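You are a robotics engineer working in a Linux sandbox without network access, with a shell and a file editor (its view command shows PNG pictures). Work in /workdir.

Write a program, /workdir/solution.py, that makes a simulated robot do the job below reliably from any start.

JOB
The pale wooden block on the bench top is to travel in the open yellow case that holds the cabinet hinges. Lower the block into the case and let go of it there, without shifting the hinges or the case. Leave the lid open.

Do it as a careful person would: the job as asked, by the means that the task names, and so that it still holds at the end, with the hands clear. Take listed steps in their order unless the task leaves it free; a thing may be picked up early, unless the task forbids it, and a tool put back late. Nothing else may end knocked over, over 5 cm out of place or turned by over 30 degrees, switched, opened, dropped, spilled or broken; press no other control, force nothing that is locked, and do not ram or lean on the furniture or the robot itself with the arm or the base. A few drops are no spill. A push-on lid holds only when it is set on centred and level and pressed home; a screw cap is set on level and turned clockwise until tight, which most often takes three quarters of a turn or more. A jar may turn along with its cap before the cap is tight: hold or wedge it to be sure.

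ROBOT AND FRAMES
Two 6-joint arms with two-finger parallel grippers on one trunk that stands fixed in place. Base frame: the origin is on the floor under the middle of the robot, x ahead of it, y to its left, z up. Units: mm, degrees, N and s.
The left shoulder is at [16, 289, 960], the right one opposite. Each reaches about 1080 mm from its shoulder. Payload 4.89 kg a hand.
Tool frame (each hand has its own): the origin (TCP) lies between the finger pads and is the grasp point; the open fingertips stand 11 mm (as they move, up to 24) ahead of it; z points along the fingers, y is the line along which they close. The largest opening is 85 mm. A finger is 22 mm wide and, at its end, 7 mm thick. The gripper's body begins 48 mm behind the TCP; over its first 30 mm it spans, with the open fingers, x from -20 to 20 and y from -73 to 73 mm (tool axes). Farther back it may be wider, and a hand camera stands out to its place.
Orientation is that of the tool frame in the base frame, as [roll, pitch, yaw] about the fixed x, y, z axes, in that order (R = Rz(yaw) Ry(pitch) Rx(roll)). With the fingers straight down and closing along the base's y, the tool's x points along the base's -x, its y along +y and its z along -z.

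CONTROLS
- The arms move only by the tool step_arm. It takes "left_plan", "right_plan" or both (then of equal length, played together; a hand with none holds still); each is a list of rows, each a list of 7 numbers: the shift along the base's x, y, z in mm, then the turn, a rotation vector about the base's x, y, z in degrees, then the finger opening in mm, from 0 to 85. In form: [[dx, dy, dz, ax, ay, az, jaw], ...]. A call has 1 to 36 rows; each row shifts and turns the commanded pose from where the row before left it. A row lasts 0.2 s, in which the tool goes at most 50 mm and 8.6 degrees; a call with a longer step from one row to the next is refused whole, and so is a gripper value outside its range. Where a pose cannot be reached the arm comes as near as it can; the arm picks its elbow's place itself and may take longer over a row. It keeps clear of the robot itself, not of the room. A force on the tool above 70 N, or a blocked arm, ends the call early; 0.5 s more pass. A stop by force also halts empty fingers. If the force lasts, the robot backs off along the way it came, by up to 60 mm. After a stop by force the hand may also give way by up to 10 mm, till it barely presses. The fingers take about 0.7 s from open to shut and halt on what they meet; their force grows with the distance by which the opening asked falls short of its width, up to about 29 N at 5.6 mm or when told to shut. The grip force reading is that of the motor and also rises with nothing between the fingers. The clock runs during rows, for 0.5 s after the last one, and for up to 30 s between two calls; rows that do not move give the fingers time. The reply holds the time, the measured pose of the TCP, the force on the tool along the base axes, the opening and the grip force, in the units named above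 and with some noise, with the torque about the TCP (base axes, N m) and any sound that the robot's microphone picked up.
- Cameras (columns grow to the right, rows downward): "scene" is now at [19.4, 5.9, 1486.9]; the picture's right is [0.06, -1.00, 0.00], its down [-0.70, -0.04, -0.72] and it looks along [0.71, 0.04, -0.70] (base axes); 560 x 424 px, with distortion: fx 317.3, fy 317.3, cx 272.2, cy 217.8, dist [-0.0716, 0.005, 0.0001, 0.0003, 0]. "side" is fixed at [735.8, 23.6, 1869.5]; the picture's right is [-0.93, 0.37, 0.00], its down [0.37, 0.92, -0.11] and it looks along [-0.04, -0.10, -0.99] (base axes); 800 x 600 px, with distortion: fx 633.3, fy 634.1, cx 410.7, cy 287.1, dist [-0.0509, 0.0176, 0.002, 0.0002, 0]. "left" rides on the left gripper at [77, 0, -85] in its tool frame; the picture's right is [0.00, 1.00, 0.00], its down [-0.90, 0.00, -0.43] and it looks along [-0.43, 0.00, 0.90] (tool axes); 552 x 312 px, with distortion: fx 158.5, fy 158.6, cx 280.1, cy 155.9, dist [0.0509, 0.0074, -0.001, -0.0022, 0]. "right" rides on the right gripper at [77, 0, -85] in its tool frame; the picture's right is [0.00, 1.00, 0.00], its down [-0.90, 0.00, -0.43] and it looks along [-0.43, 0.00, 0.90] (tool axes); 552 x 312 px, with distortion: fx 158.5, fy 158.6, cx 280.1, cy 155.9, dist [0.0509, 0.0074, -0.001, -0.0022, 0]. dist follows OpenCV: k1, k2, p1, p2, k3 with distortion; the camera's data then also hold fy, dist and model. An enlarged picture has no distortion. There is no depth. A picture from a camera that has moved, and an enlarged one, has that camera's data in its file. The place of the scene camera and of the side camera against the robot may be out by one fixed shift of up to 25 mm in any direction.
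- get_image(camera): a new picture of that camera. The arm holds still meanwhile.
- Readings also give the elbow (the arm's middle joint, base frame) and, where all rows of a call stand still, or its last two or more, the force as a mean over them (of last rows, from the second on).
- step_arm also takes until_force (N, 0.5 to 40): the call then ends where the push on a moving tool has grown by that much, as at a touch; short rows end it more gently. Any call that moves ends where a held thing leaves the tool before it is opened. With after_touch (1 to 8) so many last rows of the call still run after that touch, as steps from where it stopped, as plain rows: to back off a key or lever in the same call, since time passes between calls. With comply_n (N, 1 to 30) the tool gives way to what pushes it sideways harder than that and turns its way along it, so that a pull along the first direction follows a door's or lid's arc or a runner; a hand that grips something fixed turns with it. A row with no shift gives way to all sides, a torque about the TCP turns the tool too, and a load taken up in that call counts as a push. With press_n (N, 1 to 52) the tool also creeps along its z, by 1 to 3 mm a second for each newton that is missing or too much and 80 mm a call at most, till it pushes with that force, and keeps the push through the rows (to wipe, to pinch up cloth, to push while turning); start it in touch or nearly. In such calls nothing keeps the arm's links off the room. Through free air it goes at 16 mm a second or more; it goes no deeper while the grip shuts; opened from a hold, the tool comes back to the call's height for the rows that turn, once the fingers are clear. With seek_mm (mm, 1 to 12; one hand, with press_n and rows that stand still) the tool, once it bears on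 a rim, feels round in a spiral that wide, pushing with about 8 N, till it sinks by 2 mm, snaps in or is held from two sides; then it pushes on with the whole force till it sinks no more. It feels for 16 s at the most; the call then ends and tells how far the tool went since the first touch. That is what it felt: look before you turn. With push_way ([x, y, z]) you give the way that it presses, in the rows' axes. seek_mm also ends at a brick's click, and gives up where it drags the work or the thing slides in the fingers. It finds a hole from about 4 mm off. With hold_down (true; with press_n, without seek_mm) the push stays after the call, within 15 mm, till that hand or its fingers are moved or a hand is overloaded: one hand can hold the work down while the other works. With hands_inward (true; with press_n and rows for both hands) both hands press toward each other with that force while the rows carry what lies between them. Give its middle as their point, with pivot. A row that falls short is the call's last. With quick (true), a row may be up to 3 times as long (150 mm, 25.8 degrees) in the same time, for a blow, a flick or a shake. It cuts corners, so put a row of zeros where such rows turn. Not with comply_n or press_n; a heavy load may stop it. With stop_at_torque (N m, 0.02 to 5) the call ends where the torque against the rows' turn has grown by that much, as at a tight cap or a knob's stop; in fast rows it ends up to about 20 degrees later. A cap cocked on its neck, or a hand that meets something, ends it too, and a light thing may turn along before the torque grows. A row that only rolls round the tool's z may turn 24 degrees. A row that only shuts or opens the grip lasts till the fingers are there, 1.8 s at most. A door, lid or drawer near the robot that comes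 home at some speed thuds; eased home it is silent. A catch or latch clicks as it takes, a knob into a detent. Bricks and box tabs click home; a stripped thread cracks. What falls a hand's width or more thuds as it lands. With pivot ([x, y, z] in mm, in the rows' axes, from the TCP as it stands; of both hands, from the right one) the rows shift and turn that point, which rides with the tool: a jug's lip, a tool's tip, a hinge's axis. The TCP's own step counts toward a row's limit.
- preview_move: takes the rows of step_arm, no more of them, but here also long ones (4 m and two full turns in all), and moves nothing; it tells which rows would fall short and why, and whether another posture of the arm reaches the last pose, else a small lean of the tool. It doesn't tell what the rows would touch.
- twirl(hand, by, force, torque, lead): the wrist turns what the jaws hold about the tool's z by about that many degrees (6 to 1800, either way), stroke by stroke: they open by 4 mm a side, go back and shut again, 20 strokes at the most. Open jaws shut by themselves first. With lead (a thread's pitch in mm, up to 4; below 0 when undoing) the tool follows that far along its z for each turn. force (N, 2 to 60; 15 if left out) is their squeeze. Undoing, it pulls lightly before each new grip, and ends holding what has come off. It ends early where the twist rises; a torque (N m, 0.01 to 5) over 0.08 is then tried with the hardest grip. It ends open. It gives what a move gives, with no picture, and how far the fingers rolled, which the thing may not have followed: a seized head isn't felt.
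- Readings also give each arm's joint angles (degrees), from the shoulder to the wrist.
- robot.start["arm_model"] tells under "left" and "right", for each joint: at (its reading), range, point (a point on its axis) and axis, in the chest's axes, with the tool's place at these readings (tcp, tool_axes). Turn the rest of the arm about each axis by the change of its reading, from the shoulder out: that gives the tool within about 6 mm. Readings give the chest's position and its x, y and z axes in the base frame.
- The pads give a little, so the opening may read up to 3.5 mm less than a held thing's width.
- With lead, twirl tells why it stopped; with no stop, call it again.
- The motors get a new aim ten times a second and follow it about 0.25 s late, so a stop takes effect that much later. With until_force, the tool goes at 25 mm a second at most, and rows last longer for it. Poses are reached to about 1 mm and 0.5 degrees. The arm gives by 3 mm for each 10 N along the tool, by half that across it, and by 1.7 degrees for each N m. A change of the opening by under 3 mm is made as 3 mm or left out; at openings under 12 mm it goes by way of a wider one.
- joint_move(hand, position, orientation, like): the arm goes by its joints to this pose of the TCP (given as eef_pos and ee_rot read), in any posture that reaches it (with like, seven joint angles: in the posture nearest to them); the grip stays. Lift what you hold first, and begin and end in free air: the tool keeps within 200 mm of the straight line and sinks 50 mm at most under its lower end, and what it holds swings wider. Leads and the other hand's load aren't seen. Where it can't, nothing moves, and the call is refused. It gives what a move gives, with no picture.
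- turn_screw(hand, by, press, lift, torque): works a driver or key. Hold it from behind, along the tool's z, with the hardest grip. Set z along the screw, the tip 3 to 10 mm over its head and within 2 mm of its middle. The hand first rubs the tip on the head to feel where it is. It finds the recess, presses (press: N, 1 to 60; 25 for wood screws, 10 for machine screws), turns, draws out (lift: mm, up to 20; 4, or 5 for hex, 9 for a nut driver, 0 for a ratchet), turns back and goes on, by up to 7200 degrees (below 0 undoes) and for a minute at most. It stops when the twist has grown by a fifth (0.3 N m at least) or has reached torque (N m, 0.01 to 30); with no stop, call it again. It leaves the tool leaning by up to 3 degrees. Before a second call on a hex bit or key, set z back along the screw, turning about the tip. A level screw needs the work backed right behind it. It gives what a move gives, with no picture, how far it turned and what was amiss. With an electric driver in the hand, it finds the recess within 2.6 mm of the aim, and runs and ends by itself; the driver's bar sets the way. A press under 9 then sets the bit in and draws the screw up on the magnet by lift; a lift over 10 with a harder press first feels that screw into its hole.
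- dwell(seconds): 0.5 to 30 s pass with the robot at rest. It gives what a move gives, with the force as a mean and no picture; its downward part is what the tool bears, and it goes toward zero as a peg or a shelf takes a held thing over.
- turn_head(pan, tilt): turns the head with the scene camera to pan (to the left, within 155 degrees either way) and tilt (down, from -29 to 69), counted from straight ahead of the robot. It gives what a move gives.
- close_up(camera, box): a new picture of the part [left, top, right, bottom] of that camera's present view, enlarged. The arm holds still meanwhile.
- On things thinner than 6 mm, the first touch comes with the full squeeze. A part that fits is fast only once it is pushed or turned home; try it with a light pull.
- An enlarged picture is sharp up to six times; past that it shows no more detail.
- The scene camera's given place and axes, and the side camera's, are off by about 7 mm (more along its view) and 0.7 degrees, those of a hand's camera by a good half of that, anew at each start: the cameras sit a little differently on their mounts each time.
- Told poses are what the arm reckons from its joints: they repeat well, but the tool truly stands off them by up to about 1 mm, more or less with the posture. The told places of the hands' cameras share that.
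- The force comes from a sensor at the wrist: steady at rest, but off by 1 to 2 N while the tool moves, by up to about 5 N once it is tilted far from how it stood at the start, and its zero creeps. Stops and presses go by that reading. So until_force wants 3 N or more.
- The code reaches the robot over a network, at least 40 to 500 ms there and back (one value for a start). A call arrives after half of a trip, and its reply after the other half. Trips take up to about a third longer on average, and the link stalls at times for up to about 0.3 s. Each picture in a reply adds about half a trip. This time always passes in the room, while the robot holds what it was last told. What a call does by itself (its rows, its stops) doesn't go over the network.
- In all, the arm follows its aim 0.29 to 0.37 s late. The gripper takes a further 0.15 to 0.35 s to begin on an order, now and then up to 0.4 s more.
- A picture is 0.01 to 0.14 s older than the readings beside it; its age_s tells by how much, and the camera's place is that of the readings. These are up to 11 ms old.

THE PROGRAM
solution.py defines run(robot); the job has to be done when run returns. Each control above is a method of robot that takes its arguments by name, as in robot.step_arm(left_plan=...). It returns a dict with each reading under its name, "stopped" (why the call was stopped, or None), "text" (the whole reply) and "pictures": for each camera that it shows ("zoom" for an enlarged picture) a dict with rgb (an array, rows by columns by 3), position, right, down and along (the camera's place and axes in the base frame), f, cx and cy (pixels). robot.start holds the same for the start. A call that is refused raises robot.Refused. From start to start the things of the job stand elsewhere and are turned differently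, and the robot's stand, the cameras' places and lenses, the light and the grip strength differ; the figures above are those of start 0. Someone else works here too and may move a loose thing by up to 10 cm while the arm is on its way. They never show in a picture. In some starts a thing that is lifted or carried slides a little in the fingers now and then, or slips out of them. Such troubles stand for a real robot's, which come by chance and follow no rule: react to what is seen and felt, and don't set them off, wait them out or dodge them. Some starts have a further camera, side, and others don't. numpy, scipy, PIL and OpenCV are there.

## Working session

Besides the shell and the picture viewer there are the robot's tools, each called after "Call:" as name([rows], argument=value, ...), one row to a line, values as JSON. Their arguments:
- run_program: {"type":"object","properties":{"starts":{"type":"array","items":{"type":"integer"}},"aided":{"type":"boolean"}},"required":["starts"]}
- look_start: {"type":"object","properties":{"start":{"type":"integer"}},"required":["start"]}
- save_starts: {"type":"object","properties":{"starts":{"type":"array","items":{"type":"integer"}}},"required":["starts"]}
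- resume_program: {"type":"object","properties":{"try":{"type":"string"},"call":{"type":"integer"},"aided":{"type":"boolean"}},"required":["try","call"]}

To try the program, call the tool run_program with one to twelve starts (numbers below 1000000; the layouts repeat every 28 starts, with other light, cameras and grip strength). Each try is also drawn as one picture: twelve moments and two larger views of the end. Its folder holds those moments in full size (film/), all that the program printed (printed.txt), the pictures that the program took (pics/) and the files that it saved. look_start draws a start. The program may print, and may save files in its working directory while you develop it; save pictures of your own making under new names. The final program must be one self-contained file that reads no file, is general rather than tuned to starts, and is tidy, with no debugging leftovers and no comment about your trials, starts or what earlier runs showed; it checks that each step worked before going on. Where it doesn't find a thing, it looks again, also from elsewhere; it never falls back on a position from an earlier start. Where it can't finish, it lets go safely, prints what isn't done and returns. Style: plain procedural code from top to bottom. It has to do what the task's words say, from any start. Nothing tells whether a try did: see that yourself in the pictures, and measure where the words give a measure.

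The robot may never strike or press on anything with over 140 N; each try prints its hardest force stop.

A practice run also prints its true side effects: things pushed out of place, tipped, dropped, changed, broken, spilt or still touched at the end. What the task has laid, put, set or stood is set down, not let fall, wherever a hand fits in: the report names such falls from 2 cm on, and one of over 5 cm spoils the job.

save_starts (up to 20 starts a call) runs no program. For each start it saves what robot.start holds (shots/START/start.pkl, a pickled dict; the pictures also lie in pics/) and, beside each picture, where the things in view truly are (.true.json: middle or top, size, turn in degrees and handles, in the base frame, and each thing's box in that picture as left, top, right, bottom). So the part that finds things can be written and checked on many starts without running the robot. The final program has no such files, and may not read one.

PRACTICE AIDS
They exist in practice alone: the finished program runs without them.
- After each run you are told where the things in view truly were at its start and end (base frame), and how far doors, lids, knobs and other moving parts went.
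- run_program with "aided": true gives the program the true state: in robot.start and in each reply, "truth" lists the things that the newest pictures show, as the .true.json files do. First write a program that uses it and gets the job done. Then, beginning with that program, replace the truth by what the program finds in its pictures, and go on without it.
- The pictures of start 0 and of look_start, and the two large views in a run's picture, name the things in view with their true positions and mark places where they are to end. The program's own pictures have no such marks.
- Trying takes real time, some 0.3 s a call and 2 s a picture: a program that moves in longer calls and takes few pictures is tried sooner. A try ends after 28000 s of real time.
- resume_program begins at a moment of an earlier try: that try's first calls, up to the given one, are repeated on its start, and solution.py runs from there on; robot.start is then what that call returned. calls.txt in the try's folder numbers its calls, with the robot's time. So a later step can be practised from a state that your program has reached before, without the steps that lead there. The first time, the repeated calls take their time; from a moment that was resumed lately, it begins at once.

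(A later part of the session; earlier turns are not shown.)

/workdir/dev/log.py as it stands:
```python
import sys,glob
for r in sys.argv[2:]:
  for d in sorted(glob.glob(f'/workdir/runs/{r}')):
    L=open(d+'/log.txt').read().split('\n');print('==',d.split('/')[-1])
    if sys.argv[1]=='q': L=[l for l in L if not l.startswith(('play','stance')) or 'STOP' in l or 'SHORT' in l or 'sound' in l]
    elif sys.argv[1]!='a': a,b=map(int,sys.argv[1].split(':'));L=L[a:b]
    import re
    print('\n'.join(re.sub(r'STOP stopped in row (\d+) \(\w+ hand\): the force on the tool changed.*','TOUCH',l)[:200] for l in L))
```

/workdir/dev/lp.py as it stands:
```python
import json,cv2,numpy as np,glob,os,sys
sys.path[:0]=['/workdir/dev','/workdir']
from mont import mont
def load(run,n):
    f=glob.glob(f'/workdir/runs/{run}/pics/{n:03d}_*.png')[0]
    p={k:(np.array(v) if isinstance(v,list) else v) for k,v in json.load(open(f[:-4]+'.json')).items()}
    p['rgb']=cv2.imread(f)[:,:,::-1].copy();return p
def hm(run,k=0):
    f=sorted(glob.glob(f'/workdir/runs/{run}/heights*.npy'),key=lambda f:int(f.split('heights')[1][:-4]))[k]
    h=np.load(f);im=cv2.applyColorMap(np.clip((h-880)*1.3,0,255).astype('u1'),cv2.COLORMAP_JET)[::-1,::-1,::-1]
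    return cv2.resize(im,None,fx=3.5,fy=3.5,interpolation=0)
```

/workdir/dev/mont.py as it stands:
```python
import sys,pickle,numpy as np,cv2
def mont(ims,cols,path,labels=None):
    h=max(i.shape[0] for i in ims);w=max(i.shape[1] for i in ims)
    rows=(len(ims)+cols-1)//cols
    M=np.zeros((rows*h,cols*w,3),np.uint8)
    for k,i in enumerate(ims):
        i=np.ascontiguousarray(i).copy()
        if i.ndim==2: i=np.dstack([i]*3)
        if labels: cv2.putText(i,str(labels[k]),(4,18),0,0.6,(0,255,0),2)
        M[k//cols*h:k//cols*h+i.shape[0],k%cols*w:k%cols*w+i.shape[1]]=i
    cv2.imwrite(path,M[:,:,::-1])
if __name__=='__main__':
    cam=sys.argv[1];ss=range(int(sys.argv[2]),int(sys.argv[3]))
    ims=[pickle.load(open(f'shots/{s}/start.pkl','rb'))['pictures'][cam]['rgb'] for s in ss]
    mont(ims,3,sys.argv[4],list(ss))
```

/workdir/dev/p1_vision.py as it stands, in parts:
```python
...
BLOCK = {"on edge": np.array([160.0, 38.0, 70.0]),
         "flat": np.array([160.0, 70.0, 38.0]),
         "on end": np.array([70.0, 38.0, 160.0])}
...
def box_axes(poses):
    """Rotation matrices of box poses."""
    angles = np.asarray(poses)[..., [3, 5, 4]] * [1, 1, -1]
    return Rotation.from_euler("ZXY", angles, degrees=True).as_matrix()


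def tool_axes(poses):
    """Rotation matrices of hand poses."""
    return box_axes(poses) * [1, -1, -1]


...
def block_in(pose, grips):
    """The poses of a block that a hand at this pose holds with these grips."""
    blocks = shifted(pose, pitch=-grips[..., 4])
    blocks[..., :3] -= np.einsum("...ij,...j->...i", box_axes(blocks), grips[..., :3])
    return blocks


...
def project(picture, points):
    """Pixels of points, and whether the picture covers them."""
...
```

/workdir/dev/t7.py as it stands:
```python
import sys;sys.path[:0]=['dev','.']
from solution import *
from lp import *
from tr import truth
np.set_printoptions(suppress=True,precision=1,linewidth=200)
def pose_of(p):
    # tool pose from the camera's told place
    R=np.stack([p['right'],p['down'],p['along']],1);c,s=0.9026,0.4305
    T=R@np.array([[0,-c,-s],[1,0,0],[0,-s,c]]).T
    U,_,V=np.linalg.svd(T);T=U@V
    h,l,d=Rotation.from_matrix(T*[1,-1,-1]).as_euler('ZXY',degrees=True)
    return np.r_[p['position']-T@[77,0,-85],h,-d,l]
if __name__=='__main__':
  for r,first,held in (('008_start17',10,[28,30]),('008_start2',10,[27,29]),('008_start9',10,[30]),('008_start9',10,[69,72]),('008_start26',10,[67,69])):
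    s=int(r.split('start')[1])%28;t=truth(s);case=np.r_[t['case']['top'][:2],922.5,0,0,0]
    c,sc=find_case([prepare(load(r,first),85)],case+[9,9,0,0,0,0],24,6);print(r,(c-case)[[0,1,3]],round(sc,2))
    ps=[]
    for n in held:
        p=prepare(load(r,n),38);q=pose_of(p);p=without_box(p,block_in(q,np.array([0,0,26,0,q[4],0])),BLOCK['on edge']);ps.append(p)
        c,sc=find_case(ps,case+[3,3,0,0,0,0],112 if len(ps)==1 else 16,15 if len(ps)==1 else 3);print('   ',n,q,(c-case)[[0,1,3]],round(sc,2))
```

Call:
run_program(starts=[38,39,40,41,42,43,44,46,47,48,49,50])

```text
start 38: the program ran to its end; ended at 68 s after 29 calls; force stops 0; side effects: none; picture: runs/010_start38/film.png
truly, at the start (base frame, mm): cleat block middle [683.0, 361.0, 915.0], turned -108.0 degrees; hinge case top [858.0, -150.0, 885.0], turned -90.0 degrees; hinge case right latch middle [702.0, -263.0, 930.0], turned to 60.0 degrees (shut 0.0, open 60.0); hinge case left latch middle [702.0, -37.0, 930.0], turned to 60.0 degrees (shut 0.0, open 60.0)
truly, at the end (base frame, mm): cleat block middle [805.0, -123.0, 920.0], turned 90.0 degrees; hinge case top [858.0, -150.0, 885.0], turned -90.0 degrees; vise handle middle [595.0, 550.0, 942.0], turned to 0.0 degrees (shut 0.0, open 2700.0); vise jaw middle [728.0, 550.0, 953.0], slid to 0.0 (shut 0.0, open 45.0)
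truly, parts that move: hinge case right latch turns from 0 (shut) to 60 (open) degrees: 60 at the start, 60 to 60 on the way, 60 at the end; hinge case left latch turns from 0 (shut) to 60 (open) degrees: 60 at the start, 60 to 60 on the way, 60 at the end; vise handle turns from 0 (shut) to 2700 (open) degrees: 0 at the start, 0 to 0 on the way, 0 at the end; vise jaw slides from 0 (shut) to 45 (open) mm: 0 at the start, 0 to 0 on the way, 0 at the end; hinge case lid turns from 0 (shut) to 100 (open) degrees: 100 at the start, 100 to 100 on the way, 100 at the end; sander pad turns from 0 (shut) to 360 (open) degrees: 0 at the start, 0 to 0 on the way, 0 at the end; palm sander switch turns from -24 (shut) to 24 (open) degrees: -24 at the start, -24 to -24 on the way, -24 at the end
Done: the block stands in the case, beside the hinges.

start 39: the program ran to its end; ended at 55 s after 29 calls; force stops 0; side effects: none; picture: runs/010_start39/film.png
truly, at the start (base frame, mm): cleat block middle [729.0, 226.0, 915.0], turned 50.0 degrees; hinge case top [910.0, -69.0, 885.0], turned -90.0 degrees; vise handle middle [595.0, 450.0, 942.0], turned to 0.0 degrees (shut 0.0, open 2700.0); hinge case right latch middle [754.0, -182.0, 930.0], turned to 60.0 degrees (shut 0.0, open 60.0); vise jaw middle [728.0, 450.0, 953.0], slid to 0.0 (shut 0.0, open 45.0); hinge case left latch middle [754.0, 44.0, 930.0], turned to 60.0 degrees (shut 0.0, open 60.0)
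truly, at the end (base frame, mm): cleat block middle [861.0, -38.0, 920.0], turned 90.0 degrees; hinge case top [910.0, -69.0, 885.0], turned -90.0 degrees; vise handle middle [595.0, 450.0, 942.0], turned to 0.0 degrees (shut 0.0, open 2700.0)
truly, parts that move: vise handle turns from 0 (shut) to 2700 (open) degrees: 0 at the start, 0 to 0 on the way, 0 at the end; hinge case right latch turns from 0 (shut) to 60 (open) degrees: 60 at the start, 60 to 60 on the way, 60 at the end; vise jaw slides from 0 (shut) to 45 (open) mm: 0 at the start, 0 to 0 on the way, 0 at the end; hinge case left latch turns from 0 (shut) to 60 (open) degrees: 60 at the start, 60 to 60 on the way, 60 at the end; hinge case lid turns from 0 (shut) to 100 (open) degrees: 100 at the start, 100 to 100 on the way, 100 at the end; palm sander switch turns from -24 (shut) to 24 (open) degrees: -24 at the start, -24 to -24 on the way, -24 at the end; sander pad turns from 0 (shut) to 360 (open) degrees: 0 at the start, 0 to 0 on the way, 0 at the end
Done: the block stands in the case, beside the hinges.

start 40: the program ran to its end; ended at 68 s after 29 calls; force stops 0; side effects: none; picture: runs/010_start40/film.png
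truly, at the start (base frame, mm): cleat block middle [836.0, 282.0, 915.0], turned 131.0 degrees; hinge case top [837.0, -200.0, 885.0], turned -90.0 degrees; hinge case right latch middle [681.0, -313.0, 930.0], turned to 60.0 degrees (shut 0.0, open 60.0); hinge case left latch middle [681.0, -87.0, 930.0], turned to 60.0 degrees (shut 0.0, open 60.0)
truly, at the end (base frame, mm): cleat block middle [788.0, -165.0, 920.0], turned 90.0 degrees; hinge case top [837.0, -200.0, 885.0], turned -90.0 degrees; vise handle middle [595.0, 500.0, 942.0], turned to 0.0 degrees (shut 0.0, open 2700.0)
truly, parts that move: hinge case right latch turns from 0 (shut) to 60 (open) degrees: 60 at the start, 60 to 60 on the way, 60 at the end; hinge case left latch turns from 0 (shut) to 60 (open) degrees: 60 at the start, 60 to 60 on the way, 60 at the end; vise handle turns from 0 (shut) to 2700 (open) degrees: 0 at the start, 0 to 0 on the way, 0 at the end; hinge case lid turns from 0 (shut) to 100 (open) degrees: 100 at the start, 100 to 100 on the way, 100 at the end; palm sander switch turns from -24 (shut) to 24 (open) degrees: -24 at the start, -24 to -24 on the way, -24 at the end; sander pad turns from 0 (shut) to 360 (open) degrees: 0 at the start, 0 to 0 on the way, 0 at the end; vise jaw slides from 0 (shut) to 45 (open) mm: 0 at the start, 0 to 0 on the way, 0 at the end
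Done: the block stands in the case, beside the hinges.

start 41: the program ran to its end; ended at 62 s after 28 calls; force stops 0; side effects: none; picture: runs/010_start41/film.png
truly, at the start (base frame, mm): cleat block middle [793.0, 164.0, 915.0], turned 69.0 degrees; hinge case top [910.0, -102.0, 885.0], turned -90.0 degrees; hinge case left latch middle [754.0, 11.0, 930.0], turned to 60.0 degrees (shut 0.0, open 60.0)
truly, at the end (base frame, mm): cleat block middle [863.0, -75.0, 920.0], turned 90.0 degrees; hinge case top [910.0, -102.0, 885.0], turned -90.0 degrees; vise handle middle [595.0, 500.0, 942.0], turned to 0.0 degrees (shut 0.0, open 2700.0)
truly, parts that move: hinge case left latch turns from 0 (shut) to 60 (open) degrees: 60 at the start, 60 to 60 on the way, 60 at the end; vise handle turns from 0 (shut) to 2700 (open) degrees: 0 at the start, 0 to 0 on the way, 0 at the end; hinge case lid turns from 0 (shut) to 100 (open) degrees: 100 at the start, 100 to 100 on the way, 100 at the end; palm sander switch turns from -24 (shut) to 24 (open) degrees: -24 at the start, -24 to -24 on the way, -24 at the end; hinge case right latch turns from 0 (shut) to 60 (open) degrees: 60 at the start, 60 to 60 on the way, 60 at the end; sander pad turns from 0 (shut) to 360 (open) degrees: 0 at the start, 0 to 0 on the way, 0 at the end; vise jaw slides from 0 (shut) to 45 (open) mm: 0 at the start, 0 to 0 on the way, 0 at the end
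Done: the block stands in the case, beside the hinges.

start 42: the program ran to its end; ended at 58 s after 30 calls; force stops 0; side effects: none; picture: runs/010_start42/film.png
truly, at the start (base frame, mm): cleat block middle [658.0, 179.0, 915.0], turned 163.0 degrees; hinge case top [860.0, -78.0, 885.0], turned -90.0 degrees; hinge case left latch middle [704.0, 35.0, 930.0], turned to 60.0 degrees (shut 0.0, open 60.0); vise handle middle [545.0, 450.0, 942.0], turned to 0.0 degrees (shut 0.0, open 2700.0)
truly, at the end (base frame, mm): cleat block middle [800.0, -53.0, 920.0], turned -90.0 degrees; hinge case top [860.0, -78.0, 885.0], turned -90.0 degrees; vise handle middle [545.0, 450.0, 942.0], turned to 0.0 degrees (shut 0.0, open 2700.0); vise jaw middle [678.0, 450.0, 953.0], slid to 0.0 (shut 0.0, open 45.0)
truly, parts that move: hinge case left latch turns from 0 (shut) to 60 (open) degrees: 60 at the start, 60 to 60 on the way, 60 at the end; vise handle turns from 0 (shut) to 2700 (open) degrees: 0 at the start, 0 to 0 on the way, 0 at the end; vise jaw slides from 0 (shut) to 45 (open) mm: 0 at the start, 0 to 0 on the way, 0 at the end; hinge case lid turns from 0 (shut) to 100 (open) degrees: 100 at the start, 100 to 100 on the way, 100 at the end; palm sander switch turns from -24 (shut) to 24 (open) degrees: -24 at the start, -24 to -24 on the way, -24 at the end; hinge case right latch turns from 0 (shut) to 60 (open) degrees: 60 at the start, 60 to 60 on the way, 60 at the end; sander pad turns from 0 (shut) to 360 (open) degrees: 0 at the start, 0 to 0 on the way, 0 at the end
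Done: the block stands in the case, beside the hinges.

start 43: the program ran to its end; ended at 153 s after 79 calls; force stops 0; side effects: none; picture: runs/010_start43/film.png
truly, at the start (base frame, mm): cleat block middle [702.0, 61.0, 915.0], turned -51.0 degrees; hinge case top [811.0, -250.0, 885.0], turned -90.0 degrees; hinge case right latch middle [655.0, -363.0, 930.0], turned to 60.0 degrees (shut 0.0, open 60.0); hinge case left latch middle [655.0, -137.0, 930.0], turned to 60.0 degrees (shut 0.0, open 60.0); hinge case middle [788.0, -250.0, 922.0], turned -90.0 degrees; cabinet hinge middle [839.0, -362.0, 895.0], turned -92.0 degrees
truly, at the end (base frame, mm): cleat block middle [763.0, -215.0, 920.0], turned 90.0 degrees; hinge case top [811.0, -250.0, 885.0], turned -90.0 degrees; vise handle middle [595.0, 450.0, 942.0], turned to 0.0 degrees (shut 0.0, open 2700.0)
truly, parts that move: hinge case right latch turns from 0 (shut) to 60 (open) degrees: 60 at the start, 60 to 60 on the way, 60 at the end; hinge case left latch turns from 0 (shut) to 60 (open) degrees: 60 at the start, 60 to 60 on the way, 60 at the end; vise handle turns from 0 (shut) to 2700 (open) degrees: 0 at the start, 0 to 0 on the way, 0 at the end; hinge case lid turns from 0 (shut) to 100 (open) degrees: 100 at the start, 100 to 100 on the way, 100 at the end; palm sander switch turns from -24 (shut) to 24 (open) degrees: -24 at the start, -24 to -24 on the way, -24 at the end; sander pad turns from 0 (shut) to 360 (open) degrees: 0 at the start, 0 to 0 on the way, 0 at the end; vise jaw slides from 0 (shut) to 45 (open) mm: 0 at the start, 0 to 0 on the way, 0 at the end
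Done: the block stands in the case, beside the hinges.

start 44: the program ran to its end; ended at 166 s after 69 calls; force stops 0; side effects: none; picture: runs/010_start44/film.png
truly, at the start (base frame, mm): cleat block middle [874.0, 286.0, 915.0], turned 49.0 degrees; hinge case top [910.0, -142.0, 885.0], turned -90.0 degrees; vise handle middle [595.0, 450.0, 942.0], turned to 0.0 degrees (shut 0.0, open 2700.0); vise jaw middle [728.0, 450.0, 953.0], slid to 0.0 (shut 0.0, open 45.0); hinge case right latch middle [754.0, -255.0, 930.0], turned to 60.0 degrees (shut 0.0, open 60.0); hinge case left latch middle [754.0, -29.0, 930.0], turned to 60.0 degrees (shut 0.0, open 60.0)
truly, at the end (base frame, mm): cleat block middle [856.0, -115.0, 920.0], turned -90.0 degrees; hinge case top [910.0, -142.0, 885.0], turned -90.0 degrees; vise handle middle [595.0, 450.0, 942.0], turned to 0.0 degrees (shut 0.0, open 2700.0)
truly, parts that move: vise handle turns from 0 (shut) to 2700 (open) degrees: 0 at the start, 0 to 0 on the way, 0 at the end; vise jaw slides from 0 (shut) to 45 (open) mm: 0 at the start, 0 to 0 on the way, 0 at the end; hinge case right latch turns from 0 (shut) to 60 (open) degrees: 60 at the start, 60 to 60 on the way, 60 at the end; hinge case left latch turns from 0 (shut) to 60 (open) degrees: 60 at the start, 60 to 60 on the way, 60 at the end; hinge case lid turns from 0 (shut) to 100 (open) degrees: 100 at the start, 100 to 100 on the way, 100 at the end; sander pad turns from 0 (shut) to 360 (open) degrees: 0 at the start, 0 to 0 on the way, 0 at the end; palm sander switch turns from -24 (shut) to 24 (open) degrees: -24 at the start, -24 to -24 on the way, -24 at the end
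Done: the block stands in the case, beside the hinges.

start 46: the program ran to its end; ended at 59 s after 28 calls; force stops 0; side effects: none; picture: runs/010_start46/film.png
truly, at the start (base frame, mm): cleat block middle [855.0, 372.0, 915.0], turned -81.0 degrees; hinge case top [910.0, -72.0, 885.0], turned -90.0 degrees; hinge case right latch middle [754.0, -185.0, 930.0], turned to 60.0 degrees (shut 0.0, open 60.0)
truly, at the end (base frame, mm): cleat block middle [863.0, -36.0, 920.0], turned 89.0 degrees; hinge case top [910.0, -72.0, 885.0], turned -90.0 degrees; vise handle middle [595.0, 550.0, 942.0], turned to 0.0 degrees (shut 0.0, open 2700.0); vise jaw middle [728.0, 550.0, 953.0], slid to 0.0 (shut 0.0, open 45.0)
truly, parts that move: hinge case right latch turns from 0 (shut) to 60 (open) degrees: 60 at the start, 60 to 60 on the way, 60 at the end; vise handle turns from 0 (shut) to 2700 (open) degrees: 0 at the start, 0 to 0 on the way, 0 at the end; hinge case left latch turns from 0 (shut) to 60 (open) degrees: 60 at the start, 60 to 60 on the way, 60 at the end; hinge case lid turns from 0 (shut) to 100 (open) degrees: 100 at the start, 100 to 100 on the way, 100 at the end; palm sander switch turns from -24 (shut) to 24 (open) degrees: -24 at the start, -24 to -24 on the way, -24 at the end; sander pad turns from 0 (shut) to 360 (open) degrees: 0 at the start, 0 to 0 on the way, 0 at the end; vise jaw slides from 0 (shut) to 45 (open) mm: 0 at the start, 0 to 0 on the way, 0 at the end
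Done: the block stands in the case, beside the hinges.

start 47: the program ran to its end; ended at 63 s after 29 calls; force stops 0; side effects: none; picture: runs/010_start47/film.png
truly, at the start (base frame, mm): cleat block middle [723.0, 306.0, 915.0], turned -37.0 degrees; hinge case top [802.0, -250.0, 885.0], turned -90.0 degrees; hinge case right latch middle [646.0, -363.0, 930.0], turned to 60.0 degrees (shut 0.0, open 60.0); hinge case left latch middle [646.0, -137.0, 930.0], turned to 60.0 degrees (shut 0.0, open 60.0); vise handle middle [595.0, 450.0, 942.0], turned to 0.0 degrees (shut 0.0, open 2700.0)
truly, at the end (base frame, mm): cleat block middle [753.0, -218.0, 920.0], turned 90.0 degrees; hinge case top [802.0, -250.0, 885.0], turned -90.0 degrees; vise handle middle [595.0, 450.0, 942.0], turned to 0.0 degrees (shut 0.0, open 2700.0); hinge case right latch middle [646.0, -363.0, 930.0], turned to 60.0 degrees (shut 0.0, open 60.0)
truly, parts that move: hinge case right latch turns from 0 (shut) to 60 (open) degrees: 60 at the start, 60 to 60 on the way, 60 at the end; hinge case left latch turns from 0 (shut) to 60 (open) degrees: 60 at the start, 60 to 60 on the way, 60 at the end; vise handle turns from 0 (shut) to 2700 (open) degrees: 0 at the start, 0 to 0 on the way, 0 at the end; hinge case lid turns from 0 (shut) to 100 (open) degrees: 100 at the start, 100 to 100 on the way, 100 at the end; sander pad turns from 0 (shut) to 360 (open) degrees: 0 at the start, 0 to 0 on the way, 0 at the end; vise jaw slides from 0 (shut) to 45 (open) mm: 0 at the start, 0 to 0 on the way, 0 at the end
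Done: the block stands in the case, beside the hinges.

start 48: the program ran to its end; ended at 68 s after 29 calls; force stops 0; side effects: none; picture: runs/010_start48/film.png
truly, at the start (base frame, mm): cleat block middle [777.0, 294.0, 915.0], turned -141.0 degrees; hinge case top [860.0, -6.0, 885.0], turned -90.0 degrees; vise handle middle [545.0, 550.0, 942.0], turned to 0.0 degrees (shut 0.0, open 2700.0); hinge case left latch middle [704.0, 107.0, 930.0], turned to 60.0 degrees (shut 0.0, open 60.0); vise jaw middle [678.0, 550.0, 953.0], slid to 0.0 (shut 0.0, open 45.0)
truly, at the end (base frame, mm): cleat block middle [803.0, 6.0, 920.0], turned 90.0 degrees; hinge case top [860.0, -6.0, 885.0], turned -90.0 degrees; vise handle middle [545.0, 550.0, 942.0], turned to 0.0 degrees (shut 0.0, open 2700.0); vise jaw middle [678.0, 550.0, 953.0], slid to 0.0 (shut 0.0, open 45.0)
truly, parts that move: vise handle turns from 0 (shut) to 2700 (open) degrees: 0 at the start, 0 to 0 on the way, 0 at the end; hinge case left latch turns from 0 (shut) to 60 (open) degrees: 60 at the start, 60 to 60 on the way, 60 at the end; vise jaw slides from 0 (shut) to 45 (open) mm: 0 at the start, 0 to 0 on the way, 0 at the end; hinge case lid turns from 0 (shut) to 100 (open) degrees: 100 at the start, 100 to 100 on the way, 100 at the end; hinge case right latch turns from 0 (shut) to 60 (open) degrees: 60 at the start, 60 to 60 on the way, 60 at the end; palm sander switch turns from -24 (shut) to 24 (open) degrees: -24 at the start, -24 to -24 on the way, -24 at the end; sander pad turns from 0 (shut) to 360 (open) degrees: 0 at the start, 0 to 0 on the way, 0 at the end
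Done: the block stands in the case, beside the hinges.

start 49: the program ran to its end; ended at 62 s after 29 calls; force stops 0; side effects: none; picture: runs/010_start49/film.png
truly, at the start (base frame, mm): cleat block middle [817.0, 259.0, 915.0], turned 66.0 degrees; hinge case top [910.0, -60.0, 885.0], turned -90.0 degrees; vise handle middle [595.0, 450.0, 942.0], turned to 0.0 degrees (shut 0.0, open 2700.0); vise jaw middle [728.0, 450.0, 953.0], slid to 0.0 (shut 0.0, open 45.0); hinge case left latch middle [754.0, 53.0, 930.0], turned to 60.0 degrees (shut 0.0, open 60.0)
truly, at the end (base frame, mm): cleat block middle [858.0, -29.0, 920.0], turned 90.0 degrees; hinge case top [910.0, -60.0, 885.0], turned -90.0 degrees; vise handle middle [595.0, 450.0, 942.0], turned to 0.0 degrees (shut 0.0, open 2700.0)
truly, parts that move: vise handle turns from 0 (shut) to 2700 (open) degrees: 0 at the start, 0 to 0 on the way, 0 at the end; vise jaw slides from 0 (shut) to 45 (open) mm: 0 at the start, 0 to 0 on the way, 0 at the end; hinge case left latch turns from 0 (shut) to 60 (open) degrees: 60 at the start, 60 to 60 on the way, 60 at the end; hinge case lid turns from 0 (shut) to 100 (open) degrees: 100 at the start, 100 to 100 on the way, 100 at the end; hinge case right latch turns from 0 (shut) to 60 (open) degrees: 60 at the start, 60 to 60 on the way, 60 at the end; sander pad turns from 0 (shut) to 360 (open) degrees: 0 at the start, 0 to 0 on the way, 0 at the end; palm sander switch turns from -24 (shut) to 24 (open) degrees: -24 at the start, -24 to -24 on the way, -24 at the end
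Done: the block stands in the case, beside the hinges.

start 50: the program ran to its end; ended at 150 s after 67 calls; force stops 0; side effects: none; picture: runs/010_start50/film.png
truly, at the start (base frame, mm): cleat block middle [709.0, 328.0, 915.0], turned 89.0 degrees; hinge case top [910.0, -135.0, 885.0], turned -90.0 degrees; hinge case right latch middle [754.0, -248.0, 930.0], turned to 60.0 degrees (shut 0.0, open 60.0); vise handle middle [595.0, 500.0, 942.0], turned to 0.0 degrees (shut 0.0, open 2700.0); hinge case left latch middle [754.0, -22.0, 930.0], turned to 60.0 degrees (shut 0.0, open 60.0); vise jaw middle [728.0, 500.0, 953.0], slid to 0.0 (shut 0.0, open 45.0)
truly, at the end (base frame, mm): cleat block middle [859.0, -91.0, 920.0], turned -90.0 degrees; hinge case top [910.0, -135.0, 885.0], turned -90.0 degrees; vise handle middle [595.0, 500.0, 942.0], turned to 0.0 degrees (shut 0.0, open 2700.0)
truly, parts that move: hinge case right latch turns from 0 (shut) to 60 (open) degrees: 60 at the start, 60 to 60 on the way, 60 at the end; vise handle turns from 0 (shut) to 2700 (open) degrees: 0 at the start, 0 to 0 on the way, 0 at the end; hinge case left latch turns from 0 (shut) to 60 (open) degrees: 60 at the start, 60 to 60 on the way, 60 at the end; vise jaw slides from 0 (shut) to 45 (open) mm: 0 at the start, 0 to 0 on the way, 0 at the end; hinge case lid turns from 0 (shut) to 100 (open) degrees: 100 at the start, 100 to 100 on the way, 100 at the end; sander pad turns from 0 (shut) to 360 (open) degrees: 0 at the start, 0 to 0 on the way, 0 at the end; palm sander switch turns from -24 (shut) to 24 (open) degrees: -24 at the start, -24 to -24 on the way, -24 at the end
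Done: the block stands in the case, beside the hinges.
```

```bash
cd /workdir && python3 dev/log.py q 010_start43 010_start44 010_start50; for s in 38 39 40 41 42 46 47 48 49; do python3 dev/log.py q 010_start$s | grep -E '^(==|case|above|hover|low|closed|set down|check|head f|final)' | cut -c1-120; done
```

```text
== 010_start43
case [ 805. -252.] [ 814.5 -248. 922.5 0.3 0. 0. ] 0.63 hinges 2867 [-22.]
head error [ 10. 4. -19.]
head fits [936.5 -31.5 915. 17. 0. 0. ] 0.42 [710. 69.5 915. 91. 0. 0. ] 0.39
above [936.5 -31.5] [969.5 43.5 915. 158. 0. 0. ] on edge 0.32
above [740. 300.] [700. 168. 915. 57.5 0. 0. ] on edge 0.31
above [740. -50.] [701. 68. 915. 128. 0. 0.] on edge 0.54
grasp left [701. 68. 941. 128. 30. 0.] 0.00
hover [705.5 63. 915. 129. 0. 0. ] 0.67
final grasp left [705.5 63. 941. 129. 30. 0. ] 0.00
low [1.4 0.1 0. ] 0.00 0.63
closed [-0.4 3.2 -5.2] 0.57
grip [ 2.4 17.4 30. ] 0.38
case held [ 0.2 2.2 -0.8] 0.74 [ 0.2 2.2 -0.8] 0.74
seat [ 765.5 -215.3 920. -90.5 0. 0. ] [-49.5 30. -2.5]
play l [ 766.3 -217.8 956.9 -90.5 29.9 1. ] 38. [ 0.1 -0.9 -1.6] 54.10 TOUCH
play l [ 765.4 -217.6 952.1 -90.5 30.1 0.2] 38. [ 0.1 -0.2 2.2] 55.90 TOUCH
play l [ 765.3 -217.6 952.1 -90.5 30.2 0.2] 38. [ 0.5 -0.7 0.2] 57.40 TOUCH
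grip [ 6.2 23. 30. ] 0.38
set down True hand 14.73 gap 9.08
play l [ 759.6 -221.3 952.5 -90.3 29.9 0.6] 38. [ 0.2 -0.3 -0.6] 67.00 TOUCH
play l [ 760. -220.8 951.8 -90.2 30.4 0.2] 38. [-0.3 -0.4 1.2] 68.60 TOUCH
grip [ 6.4 22.6 30. ] 0.36
set down True hand 8.80 gap 9.13
rest [754.8 14.2 915. 330. 0. 0. ]
grip [ 5.1 22.2 30. ] 0.40
play l [758.9 11.2 952.9 -29.7 29.9 0.2] 38. [ 0.3 -0.4 -0.7] 79.20 TOUCH
play l [758.3 11.2 951.4 -29.9 30.3 0. ] 38. [ 0.1 -0.1 1.6] 80.80 TOUCH
grip [ 5.4 26. 30. ] 0.35
set down True hand 14.15 gap 10.37
rest [734.8 94.2 915. 285. 0. 0. ]
grip [ 7.5 26.8 30. ] 0.32
play l [736.4 87.8 955.3 -75.1 30.1 0.1] 38. [ 0.6 -0.4 -0.7] 89.50 TOUCH
play l [736.4 87.5 954.3 -75.1 30.3 0.1] 38. [ 0.6 -0.9 1.1] 91.10 TOUCH
grip [ 7.3 26.4 30. ] 0.31
set down True hand 12.55 gap 12.89
rest [734.8 174.2 915. 255. 0. 0. ]
grip [ 7.1 28.6 30. ] 0.31
play l [ 733.5 167.1 954.5 -104.9 30.1 0.1] 38. [-1.2 -0.3 2.1] 99.70 TOUCH
play l [ 733.6 167.2 954.5 -104.9 30.1 0.1] 38. [-0.5 -0.1 1.6] 101.10 TOUCH
grip [-3.6 49.6 30. ] 0.28
set down True hand 10.88 gap -10.12
above [733.1 167.6] [736.6 165.6 915. 75. 0. 0. ] on edge 0.71
grasp left [736.6 165.6 941. 255. 35. 0. ] 0.00
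hover [735.6 168.1 915. 75. 0. 0. ] 0.65
final grasp left [735.6 168.1 941. 255. 35. 0. ] 0.00
low [-2.1 -0. 0. ] 0.00 0.53
closed [-1.5 -1.9 1.5] 0.43
grip [-2.8 36.1 35. ] 0.50
case held [-2.2 0.8 0.2] 0.74 [-2.2 0.8 0.2] 0.74
seat [ 763.6 -214.8 920. -90.2 0. 0. ] [-49. 30. -2.5]
play l [ 763.4 -212.3 960.6 -90.3 34.7 0. ] 38. [ 0.2 -0.4 -1.2] 141.20 TOUCH
play l [ 763.5 -211.2 954.8 -90.2 35.3 0.1] 38. [0. 0.2 2.9] 143.20 TOUCH
grip [-1.9 37.2 35. ] 0.45
set down True hand -1.33 gap -2.44
check [-3.5 0.5 0. ] 0.56 0.30

== 010_start44
case [ 925. -138.] [ 915.2 -148.5 922.5 -0.1 0. 0. ] 0.53 hinges 2833 [-24.]
head error [ -9. -11. -9.]
head fits [870.5 276. 915. 47.5 0. 0. ] 0.52 [ 628. -602.5 915. 130.5 0. 0. ] 0.32
above [870.5 276. ] [875. 284.5 915. 47.5 0. 0. ] on edge 0.58
grasp left [875. 284.5 941. 47.5 40. 0. ] 142.86
hover [876.5 286. 915. 49. 0. 0. ] 0.69
final grasp left [876.5 286. 941. 49. 40. 0. ] 0.00
low [-1.8 -0.9 0. ] 0.00 0.51
closed [-6. 3. 13.5] 0.46
grip [ 3.4 18.5 40. ] 0.47
case held [-3. -0.2 -0.1] 0.85 [-3. -0.2 -0.1] 0.85
seat [ 861.8 -118.6 920. -90.2 0. 0. ] [-50.5 30. -2.5]
play l [ 862. -122.1 967.9 -89.9 39.8 1.3] 38.1 [ 0.6 0. -2.6] 52.50 TOUCH
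play l [ 861.4 -121.3 955.4 -89.9 39.7 0.6] 38.1 [0.3 0.7 0.8] 54.80 TOUCH
play l [ 861.7 -121.4 955.2 -90. 39.9 0.4] 38.1 [0.4 0.6 1.4] 56.30 TOUCH
grip [ 4.7 20.4 40. ] 0.45
set down True hand 16.70 gap 14.83
play l [ 856.8 -123.7 963.6 -90.3 40.3 0.8] 38.1 [ 0.7 -0.4 -1.9] 65.10 TOUCH
play l [ 855.4 -122.8 958.2 -90.2 39.6 0.2] 38.1 [ 0.7 -0.5 0.7] 67.30 TOUCH
play l [ 855.7 -123.2 958.1 -90.3 40. 0.2] 38.1 [ 0.5 -1. 0.1] 68.80 TOUCH
grip [ 5.2 22.2 40. ] 0.42
set down True hand 17.73 gap 15.85
rest [832.2 131.2 915. 0. 0. 0. ]
grip [-8.8 51.9 40. ] 0.50
play l [823.4 131.1 981.1 0.1 39.9 -0.2] 38.1 [ 0.4 0. -3. ] 87.20 TOUCH
play l [823.7 131.2 966.4 0. 40.5 -0.1] 38.1 [ 1.2 0.1 -0.3] 89.80 TOUCH
grip [-3.6 52.2 40. ] 0.53
set down True hand -0.48 gap -0.82
above [823.7 131.1] [811.7 128.6 915. -1. 0. 0. ] on edge 0.75
grasp left [811.7 128.6 941. -1. 40. 0. ] 0.00
hover [827.2 132.6 915. 0. 0. 0. ] 0.78
final grasp left [827.2 132.6 941. 0. 40. 0. ] 0.00
low [ 2.5 -1. 0. ] 0.00 0.60
closed [ 0. -0.6 -0.8] 0.56
grip [ 4.9 19.2 40. ] 0.48
case held [-0.2 0.2 -0.1] 0.85 [-0.2 0.2 -0.1] 0.85
seat [ 861.6 -118.3 920. -90.2 0. 0. ] [-50.5 30. -2.5]
play l [ 862.3 -123.4 946.3 -90.2 39.9 0.2] 38.1 [ 0.9 -0.4 -2.4] 142.40 TOUCH
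play l [ 861.9 -122.8 946. -90.2 40.2 0.5] 38.1 [0.5 0.3 0.3] 144.00 TOUCH
grip [ 5.1 18.9 40. ] 0.44
set down True hand 6.75 gap 7.11
play l [ 856.1 -123. 946.1 -90.7 40.2 0.2] 38.1 [ 0.3 0.4 -0.4] 154.30 TOUCH
play l [ 855.2 -123.2 946.2 -90.1 40.1 0.1] 38.1 [ 0.3 -0.5 -0.2] 155.90 TOUCH
grip [-2.1 30.1 40. ] 0.40
set down True hand 7.33 gap -3.92
check [-4. 2. 0.] 0.53 0.40

== 010_start50
case [ 894. -130.] [ 910.8 -130.8 922.5 0.2 0. 0. ] 0.79 hinges 2907 [-20.]
head error [17. -1. -6.]
head fits [772.5 -39. 915. 61. 0. 0. ] 0.44 [933.5 64. 915. 174. 0. 0. ] 0.40
above [772.5 -39. ] [685. 8. 915. 102. 0. 0.] on edge 0.32
above [740. 300.] [713.5 329.5 915. 88.5 0. 0. ] on edge 0.75
grasp left [713.5 329.5 941. 88.5 40. 0. ] 0.00
hover [713. 323.5 915. 89.5 0. 0. ] 0.63
final grasp left [713. 323.5 941. 89.5 40. 0. ] 0.00
low [-2. -0.5 0. ] -0.50 0.55
closed [-3.8 4.9 3.8] 0.56
grip [ 8.6 11.8 40. ] 0.45
case held [ 2.2 -0.8 -0. ] 0.83 [ 2.2 -0.8 -0. ] 0.83
seat [ 865.4 -101.7 920. -89.8 0. 0. ] [-47.5 30. -2.5]
play l [ 865.5 -109.9 950.7 -89.7 39.7 0.8] 38. [-0.1 -1.3 -0.6] 53.10 TOUCH
play l [ 865.1 -109.9 949. -89.7 39.5 0.3] 38. [-0.6 0. 3.4] 54.70 TOUCH
grip [ 8.8 11.4 40. ] 0.41
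set down True hand 17.25 gap 17.70
play l [ 859.2 -110.5 957.8 -89.8 40. 0.8] 38. [ 0.6 -0.9 -0.9] 62.90 TOUCH
play l [ 859. -110.1 954.3 -89.8 39.8 0.2] 38. [0.5 0. 2.9] 64.40 TOUCH
play l [ 858.9 -110. 954.2 -89.8 39.9 0.2] 38. [ 0.4 -1.6 1.3] 66.00 TOUCH
grip [ 9. 17. 40.] 0.40
set down True hand 22.83 gap 17.22
rest [833. 148.5 915. 0. 0. 0. ]
grip [ 3. 28.2 40. ] 0.41
play l [835.9 149. 957.7 -0.3 40.2 -0.1] 38. [-0.3 -2.4 -1.4] 83.50 TOUCH
play l [835.9 148.5 955.2 0.2 40.1 0. ] 38. [-1. -2.5 0.5] 85.30 TOUCH
play l [835.8 148.5 955.2 0.2 40.3 0. ] 38. [ 0.2 -2.6 1.3] 86.70 TOUCH
grip [-8.1 47.8 40. ] 0.37
set down True hand 11.95 gap -7.51
above [835.8 148.8] [843.3 145.8 915. 0.5 0. 0. ] on edge 0.74
grasp left [843.3 145.8 941. 0.5 25. 0. ] 0.00
hover [838.3 150.3 915. 0.5 0. 0. ] 0.73
final grasp left [838.3 150.3 941. 0.5 25. 0. ] 0.00
low [ 3. -0.5 0. ] 0.50 0.67
closed [-1.5 -1.3 0. ] 0.52
grip [ 1.7 31.6 25. ] 0.41
case held [-2.2 -0.5 0. ] 0.83 [-2.2 -0.5 0. ] 0.83
seat [858.6 -87.2 920. -89.8 0. 0. ] [-52. 45. -2.5]
play l [857.2 -88.5 959.2 -89.8 24.8 0.5] 38. [ 0.9 -0.4 -0.6] 137.40 TOUCH
play l [859.1 -88.8 955.5 -89.8 24.9 0. ] 38. [-0.5 -0.5 1.2] 139.30 TOUCH
play l [858.9 -88.3 955.4 -89.9 25.2 0. ] 38. [ 0.5 -1. 0.8] 140.80 TOUCH
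grip [-0.6 39.1 25. ] 0.36
set down True hand 3.77 gap -3.72
check [-2.5 1.5 0. ] 0.56 0.32

== 010_start38
case [ 879. -144.] [ 862.5 -151.5 922.5 -0.7 0. 0. ] 0.55 hinges 3316 [-26.]
head fits [665. 359. 915. 71.5 0. 0. ] 0.66 [ 858.5 -341. 915. 168.5 0. 0. ] 0.31
above [665. 359.] [688.5 361. 915. 73.5 0. 0. ] on edge 0.58
hover [681. 358. 915. 72. 0. 0.] 0.73
final grasp left [681. 358. 941. 72. 30. 0.] 0.00
low [-1.1 0.2 0. ] 0.00 0.56
closed [-3.8 -0.9 15.8] 0.52
case held [-5.2 2.2 0.8] 0.84 [-5.2 2.2 0.8] 0.84
set down True hand 8.23 gap 2.61
check [-3. -2. 0.] 0.42 0.25
== 010_start39
case [925. -85.] [910. -67. 922.5 -0.3 0. 0. ] 0.74 hinges 3069 [-20.]
head fits [723.5 228. 915. 48.5 0. 0. ] 0.64 [768. 69. 915. 117. 0. 0.] 0.34
above [723.5 228. ] [733.5 226. 915. 50. 0. 0. ] on edge 0.70
hover [730.5 229. 915. 50.5 0. 0. ] 0.73
final grasp left [730.5 229. 941. 230.5 30. 0. ] 0.00
low [ 0.3 -0.4 0. ] -0.50 0.56
closed [-2.2 0.8 8.2] 0.46
case held [ 0.5 -0.8 0.1] 0.76 [ 0.5 -0.8 0.1] 0.76
set down True hand 0.65 gap 0.64
check [-2. 0. 0.] 0.47 0.26
== 010_start40
case [ 822. -179.] [ 845.8 -202.5 922.5 -0.1 0. 0. ] 0.74 hinges 2999 [-24.]
head fits [840.5 277.5 915. 132. 0. 0. ] 0.49 [961. 44. 915. 89.5 0. 0. ] 0.45
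above [840.5 277.5] [835.5 279.5 915. 130.5 0. 0. ] on edge 0.74
hover [840.5 281.5 915. 131. 0. 0. ] 0.76
final grasp left [840.5 281.5 941. 311. 35. 0. ] 0.00
low [2.4 0.5 0. ] 1.00 0.54
closed [ 0. -3.2 1.5] 0.59
case held [-7.5 1. -0.2] 0.77 [-7.5 1. -0.2] 0.77
set down True hand 1.50 gap -2.25
check [-2.5 0.5 0. ] 0.54 0.31
== 010_start41
case [921. -99.] [ 913.5 -108.2 922.5 -0.2 0. 0. ] 0.76 hinges 3189 [-20.]
head fits [795. 157.5 915. 67. 0. 0. ] 0.69 [ 643.5 -583. 915. 160. 0. 0. ] 0.34
above [795. 157.5] [784. 161.5 915. 68. 0. 0. ] on edge 0.68
hover [792. 158.5 915. 68.5 0. 0. ] 0.66
final grasp left [792. 158.5 941. 248.5 40. 0. ] 0.00
low [ 1.1 -0.1 0. ] 0.50 0.51
closed [ 0. -1.1 3. ] 0.47
case held [-2.5 -1.8 0. ] 0.77 [-2.5 -1.8 0. ] 0.77
set down True hand -0.02 gap -0.02
check [0.5 0.5 0. ] 0.43 0.32
== 010_start42
case [860. -68.] [858.2 -79.5 922.5 0.1 0. 0. ] 0.74 hinges 3236 [-20.]
head fits [648.5 173.5 915. 164. 0. 0. ] 0.57 [721.5 52. 915. 118. 0. 0. ] 0.39
above [648.5 173.5] [654.5 182. 915. 162.5 0. 0. ] on edge 0.67
hover [657. 182. 915. 162.5 0. 0. ] 0.68
final grasp left [657. 182. 941. 162.5 15. 0. ] 0.00
low [2.1 0.1 0. ] 0.50 0.72
closed [-1.5 2.1 -1.5] 0.41
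case held [-0.2 -5.5 -0.2] 0.81 [-0.2 -5.5 -0.2] 0.81
set down True hand 3.45 gap 4.58
check [ 1.5 -2. 0. ] 0.40 0.22
== 010_start46
case [918. -76.] [901.8 -78.5 922.5 -0.1 0. 0. ] 0.54 hinges 2593 [-14.]
head fits [851.5 367.5 915. 97.5 0. 0. ] 0.70 [741. 82. 915. 140. 0. 0.] 0.35
above [851.5 367.5] [854. 375.5 915. 99. 0. 0. ] on edge 0.56
hover [858. 372.5 915. 100. 0. 0. ] 0.74
final grasp left [858. 372.5 941. 100. 30. 0. ] 0.00
low [-1. 0.2 0. ] 0.00 0.61
closed [-2.6 3.8 7.9] 0.52
case held [8.2 2.8 0.2] 0.82 [8.2 2.8 0.2] 0.82
set down True hand 1.00 gap 1.38
check [ 0.5 -1.5 0. ] 0.47 0.26
== 010_start47
case [ 796. -245.] [ 809.8 -254. 922.5 -0.2 0. 0. ] 0.70 hinges 2955 [-24.]
head fits [722. 297. 915. 144.5 0. 0. ] 0.49 [1075.5 -565. 915. 112.5 0. 0. ] 0.36
above [722. 297.] [722.5 303.5 915. 142.5 0. 0. ] on edge 0.63
hover [722. 305.5 915. 143. 0. 0. ] 0.77
final grasp left [722. 305.5 941. 143. 35. 0. ] 0.00
low [0.4 0.3 0. ] -0.50 0.61
closed [-0.8 -1.1 1.5] 0.53
case held [-5.5 0.8 0.2] 0.74 [-5.5 0.8 0.2] 0.74
set down True hand -1.90 gap -2.26
check [-3. 0.5 0. ] 0.50 0.28
== 010_start48
case [876. -16.] [857. -6.8 922.5 0.1 0. 0. ] 0.85 hinges 2974 [-18.]
head fits [760.5 291. 915. 38.5 0. 0. ] 0.65 [711. 85. 915. 173. 0. 0.] 0.30
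above [760.5 291. ] [776.5 295.5 915. 39.5 0. 0. ] on edge 0.71
hover [779. 294.5 915. 39.5 0. 0. ] 0.72
final grasp left [779. 294.5 941. 39.5 15. 0. ] 0.00
low [-2.1 -0.2 0. ] 0.00 0.67
closed [1.1 2.2 7.5] 0.44
case held [ 2.8 -16. -0.1] 0.88 [ 2.8 -16. -0.1] 0.88
set down True hand 3.88 gap 2.74
check [0. 0. 0.] 0.40 0.19
== 010_start49
case [941. -52.] [912.5 -63. 922.5 0. 0. 0. ] 0.86 hinges 3102 [-22.]
head fits [801.5 252. 915. 64.5 0. 0. ] 0.64 [768. 69. 915. 117. 0. 0.] 0.41
above [801.5 252. ] [818.5 259. 915. 66. 0. 0. ] on edge 0.64
hover [815.5 255.5 915. 66. 0. 0. ] 0.63
final grasp left [815.5 255.5 941. 246. 25. 0. ] 0.00
low [ 3.4 -0.2 0. ] -0.50 0.58
closed [ 0. 0. 10.9] 0.48
case held [-1.5 -0.2 -0.1] 0.86 [-1.5 -0.2 -0.1] 0.86
set down True hand 0.88 gap -0.62
check [-3. -0. 0.] 0.48 0.23
```

```bash
cd /workdir && ls runs/010_start44/pics | grep png | tr '\n' ' '; cat > /tmp/v.py <<'E'
import sys,glob,os;sys.path[:0]=['/workdir/dev']
from lp import *
r=sys.argv[1];ns=sorted(int(os.path.basename(f)[:3]) for f in glob.glob(f'/workdir/runs/{r}/pics/*_left.png')+glob.glob(f'/workdir/runs/{r}/pics/*_right.png'))
ns=[n for n in ns if n>0][int(sys.argv[2]):int(sys.argv[3])]
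ims=[load(r,n)['rgb'] for n in ns]
mont(ims,3,'/tmp/a.png',ns)
E
python3 /tmp/v.py 010_start44 3 12
```

```text
000_left.png 000_right.png 000_scene.png 000_side.png 005_scene.png 006_zoom.png 007_zoom.png 010_left.png 013_left.png 016_left.png 020_left.png 024_left.png 028_left.png 034_left.png 042_left.png 048_left.png 053_left.png 059_left.png 062_left.png 065_left.png 069_left.png 074_left.png 079_left.png 085_left.png 088_left.png 
```

View /tmp/a.png

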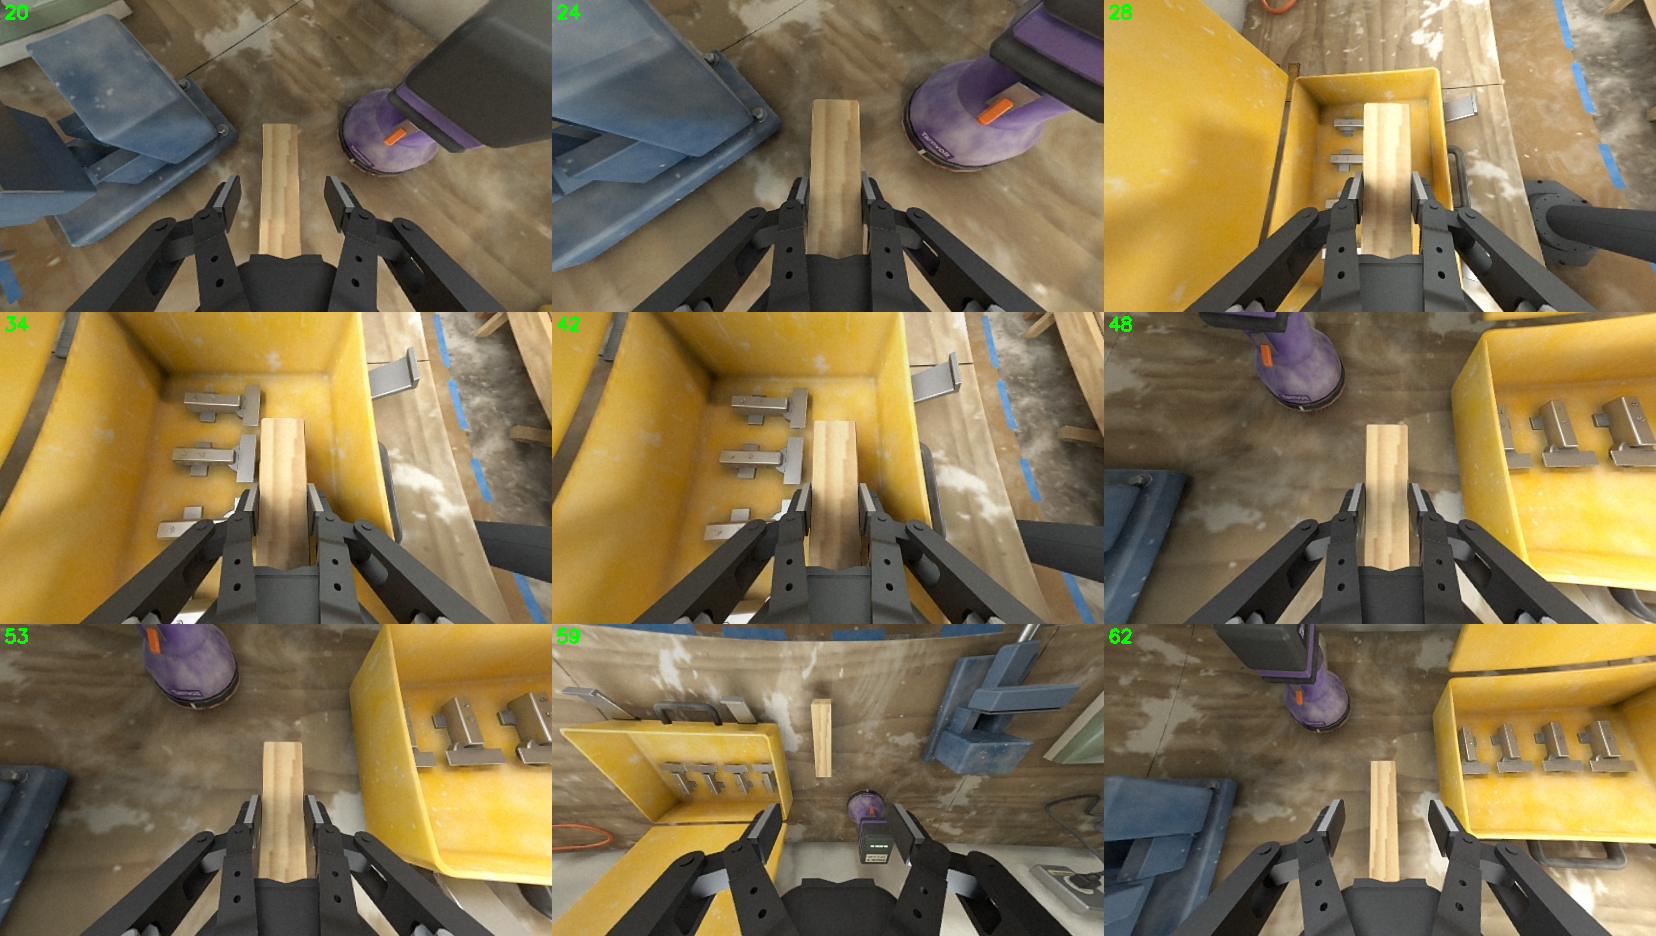

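```bash
cd /workdir && cat > /tmp/v2.py <<'E'
import sys;sys.path[:0]=['/workdir/dev','/workdir']
from t7 import *
def crop(p,segs,box=(230,80,330,270),k=5):
    im=cv2.resize(p['rgb'][box[1]:box[3],box[0]:box[2]],None,fx=k,fy=k,interpolation=cv2.INTER_CUBIC)
    for pose,col in segs:
        size=BLOCK['on edge']
        for a,b in (([-1,-1,1],[1,-1,1]),([1,-1,1],[1,1,1]),([1,1,1],[-1,1,1]),([1,-1,1],[1,-1,-1]),([1,1,1],[1,1,-1]),([1,-1,-1],[1,1,-1])):
            P=pose[:3]+(np.linspace(a,b,12)*size/2)@box_axes(pose).T
            uv=(project(p,P)[0]-box[:2]+0.5)*k-0.5
            cv2.polylines(im,[uv.astype(np.int32)],False,col,1)
    return im
if __name__=='__main__':
  ims=[];r='010_start44';shift=np.zeros(3);g0=np.array([0,0,26,0,40,0.])
  for n,g in ((24,[-6,3,39.5]),(28,[3.4,0,18.5]),(34,[4.7,0,20.4]),(48,[-8.8,0,51.9])):
    p=load(r,n);q=pose_of(p);p['position']=p['position']+tool_axes(q)@shift
    ims.append(crop(p,[(block_in(q,np.r_[g,0,40,0]),(255,0,0))]))
    if n==24: shift=np.array([0,3,13.5])@tool_axes(g0)
  mont(ims,4,'/tmp/a.png')
E
python3 /tmp/v2.py
```

```text
(no output)
```

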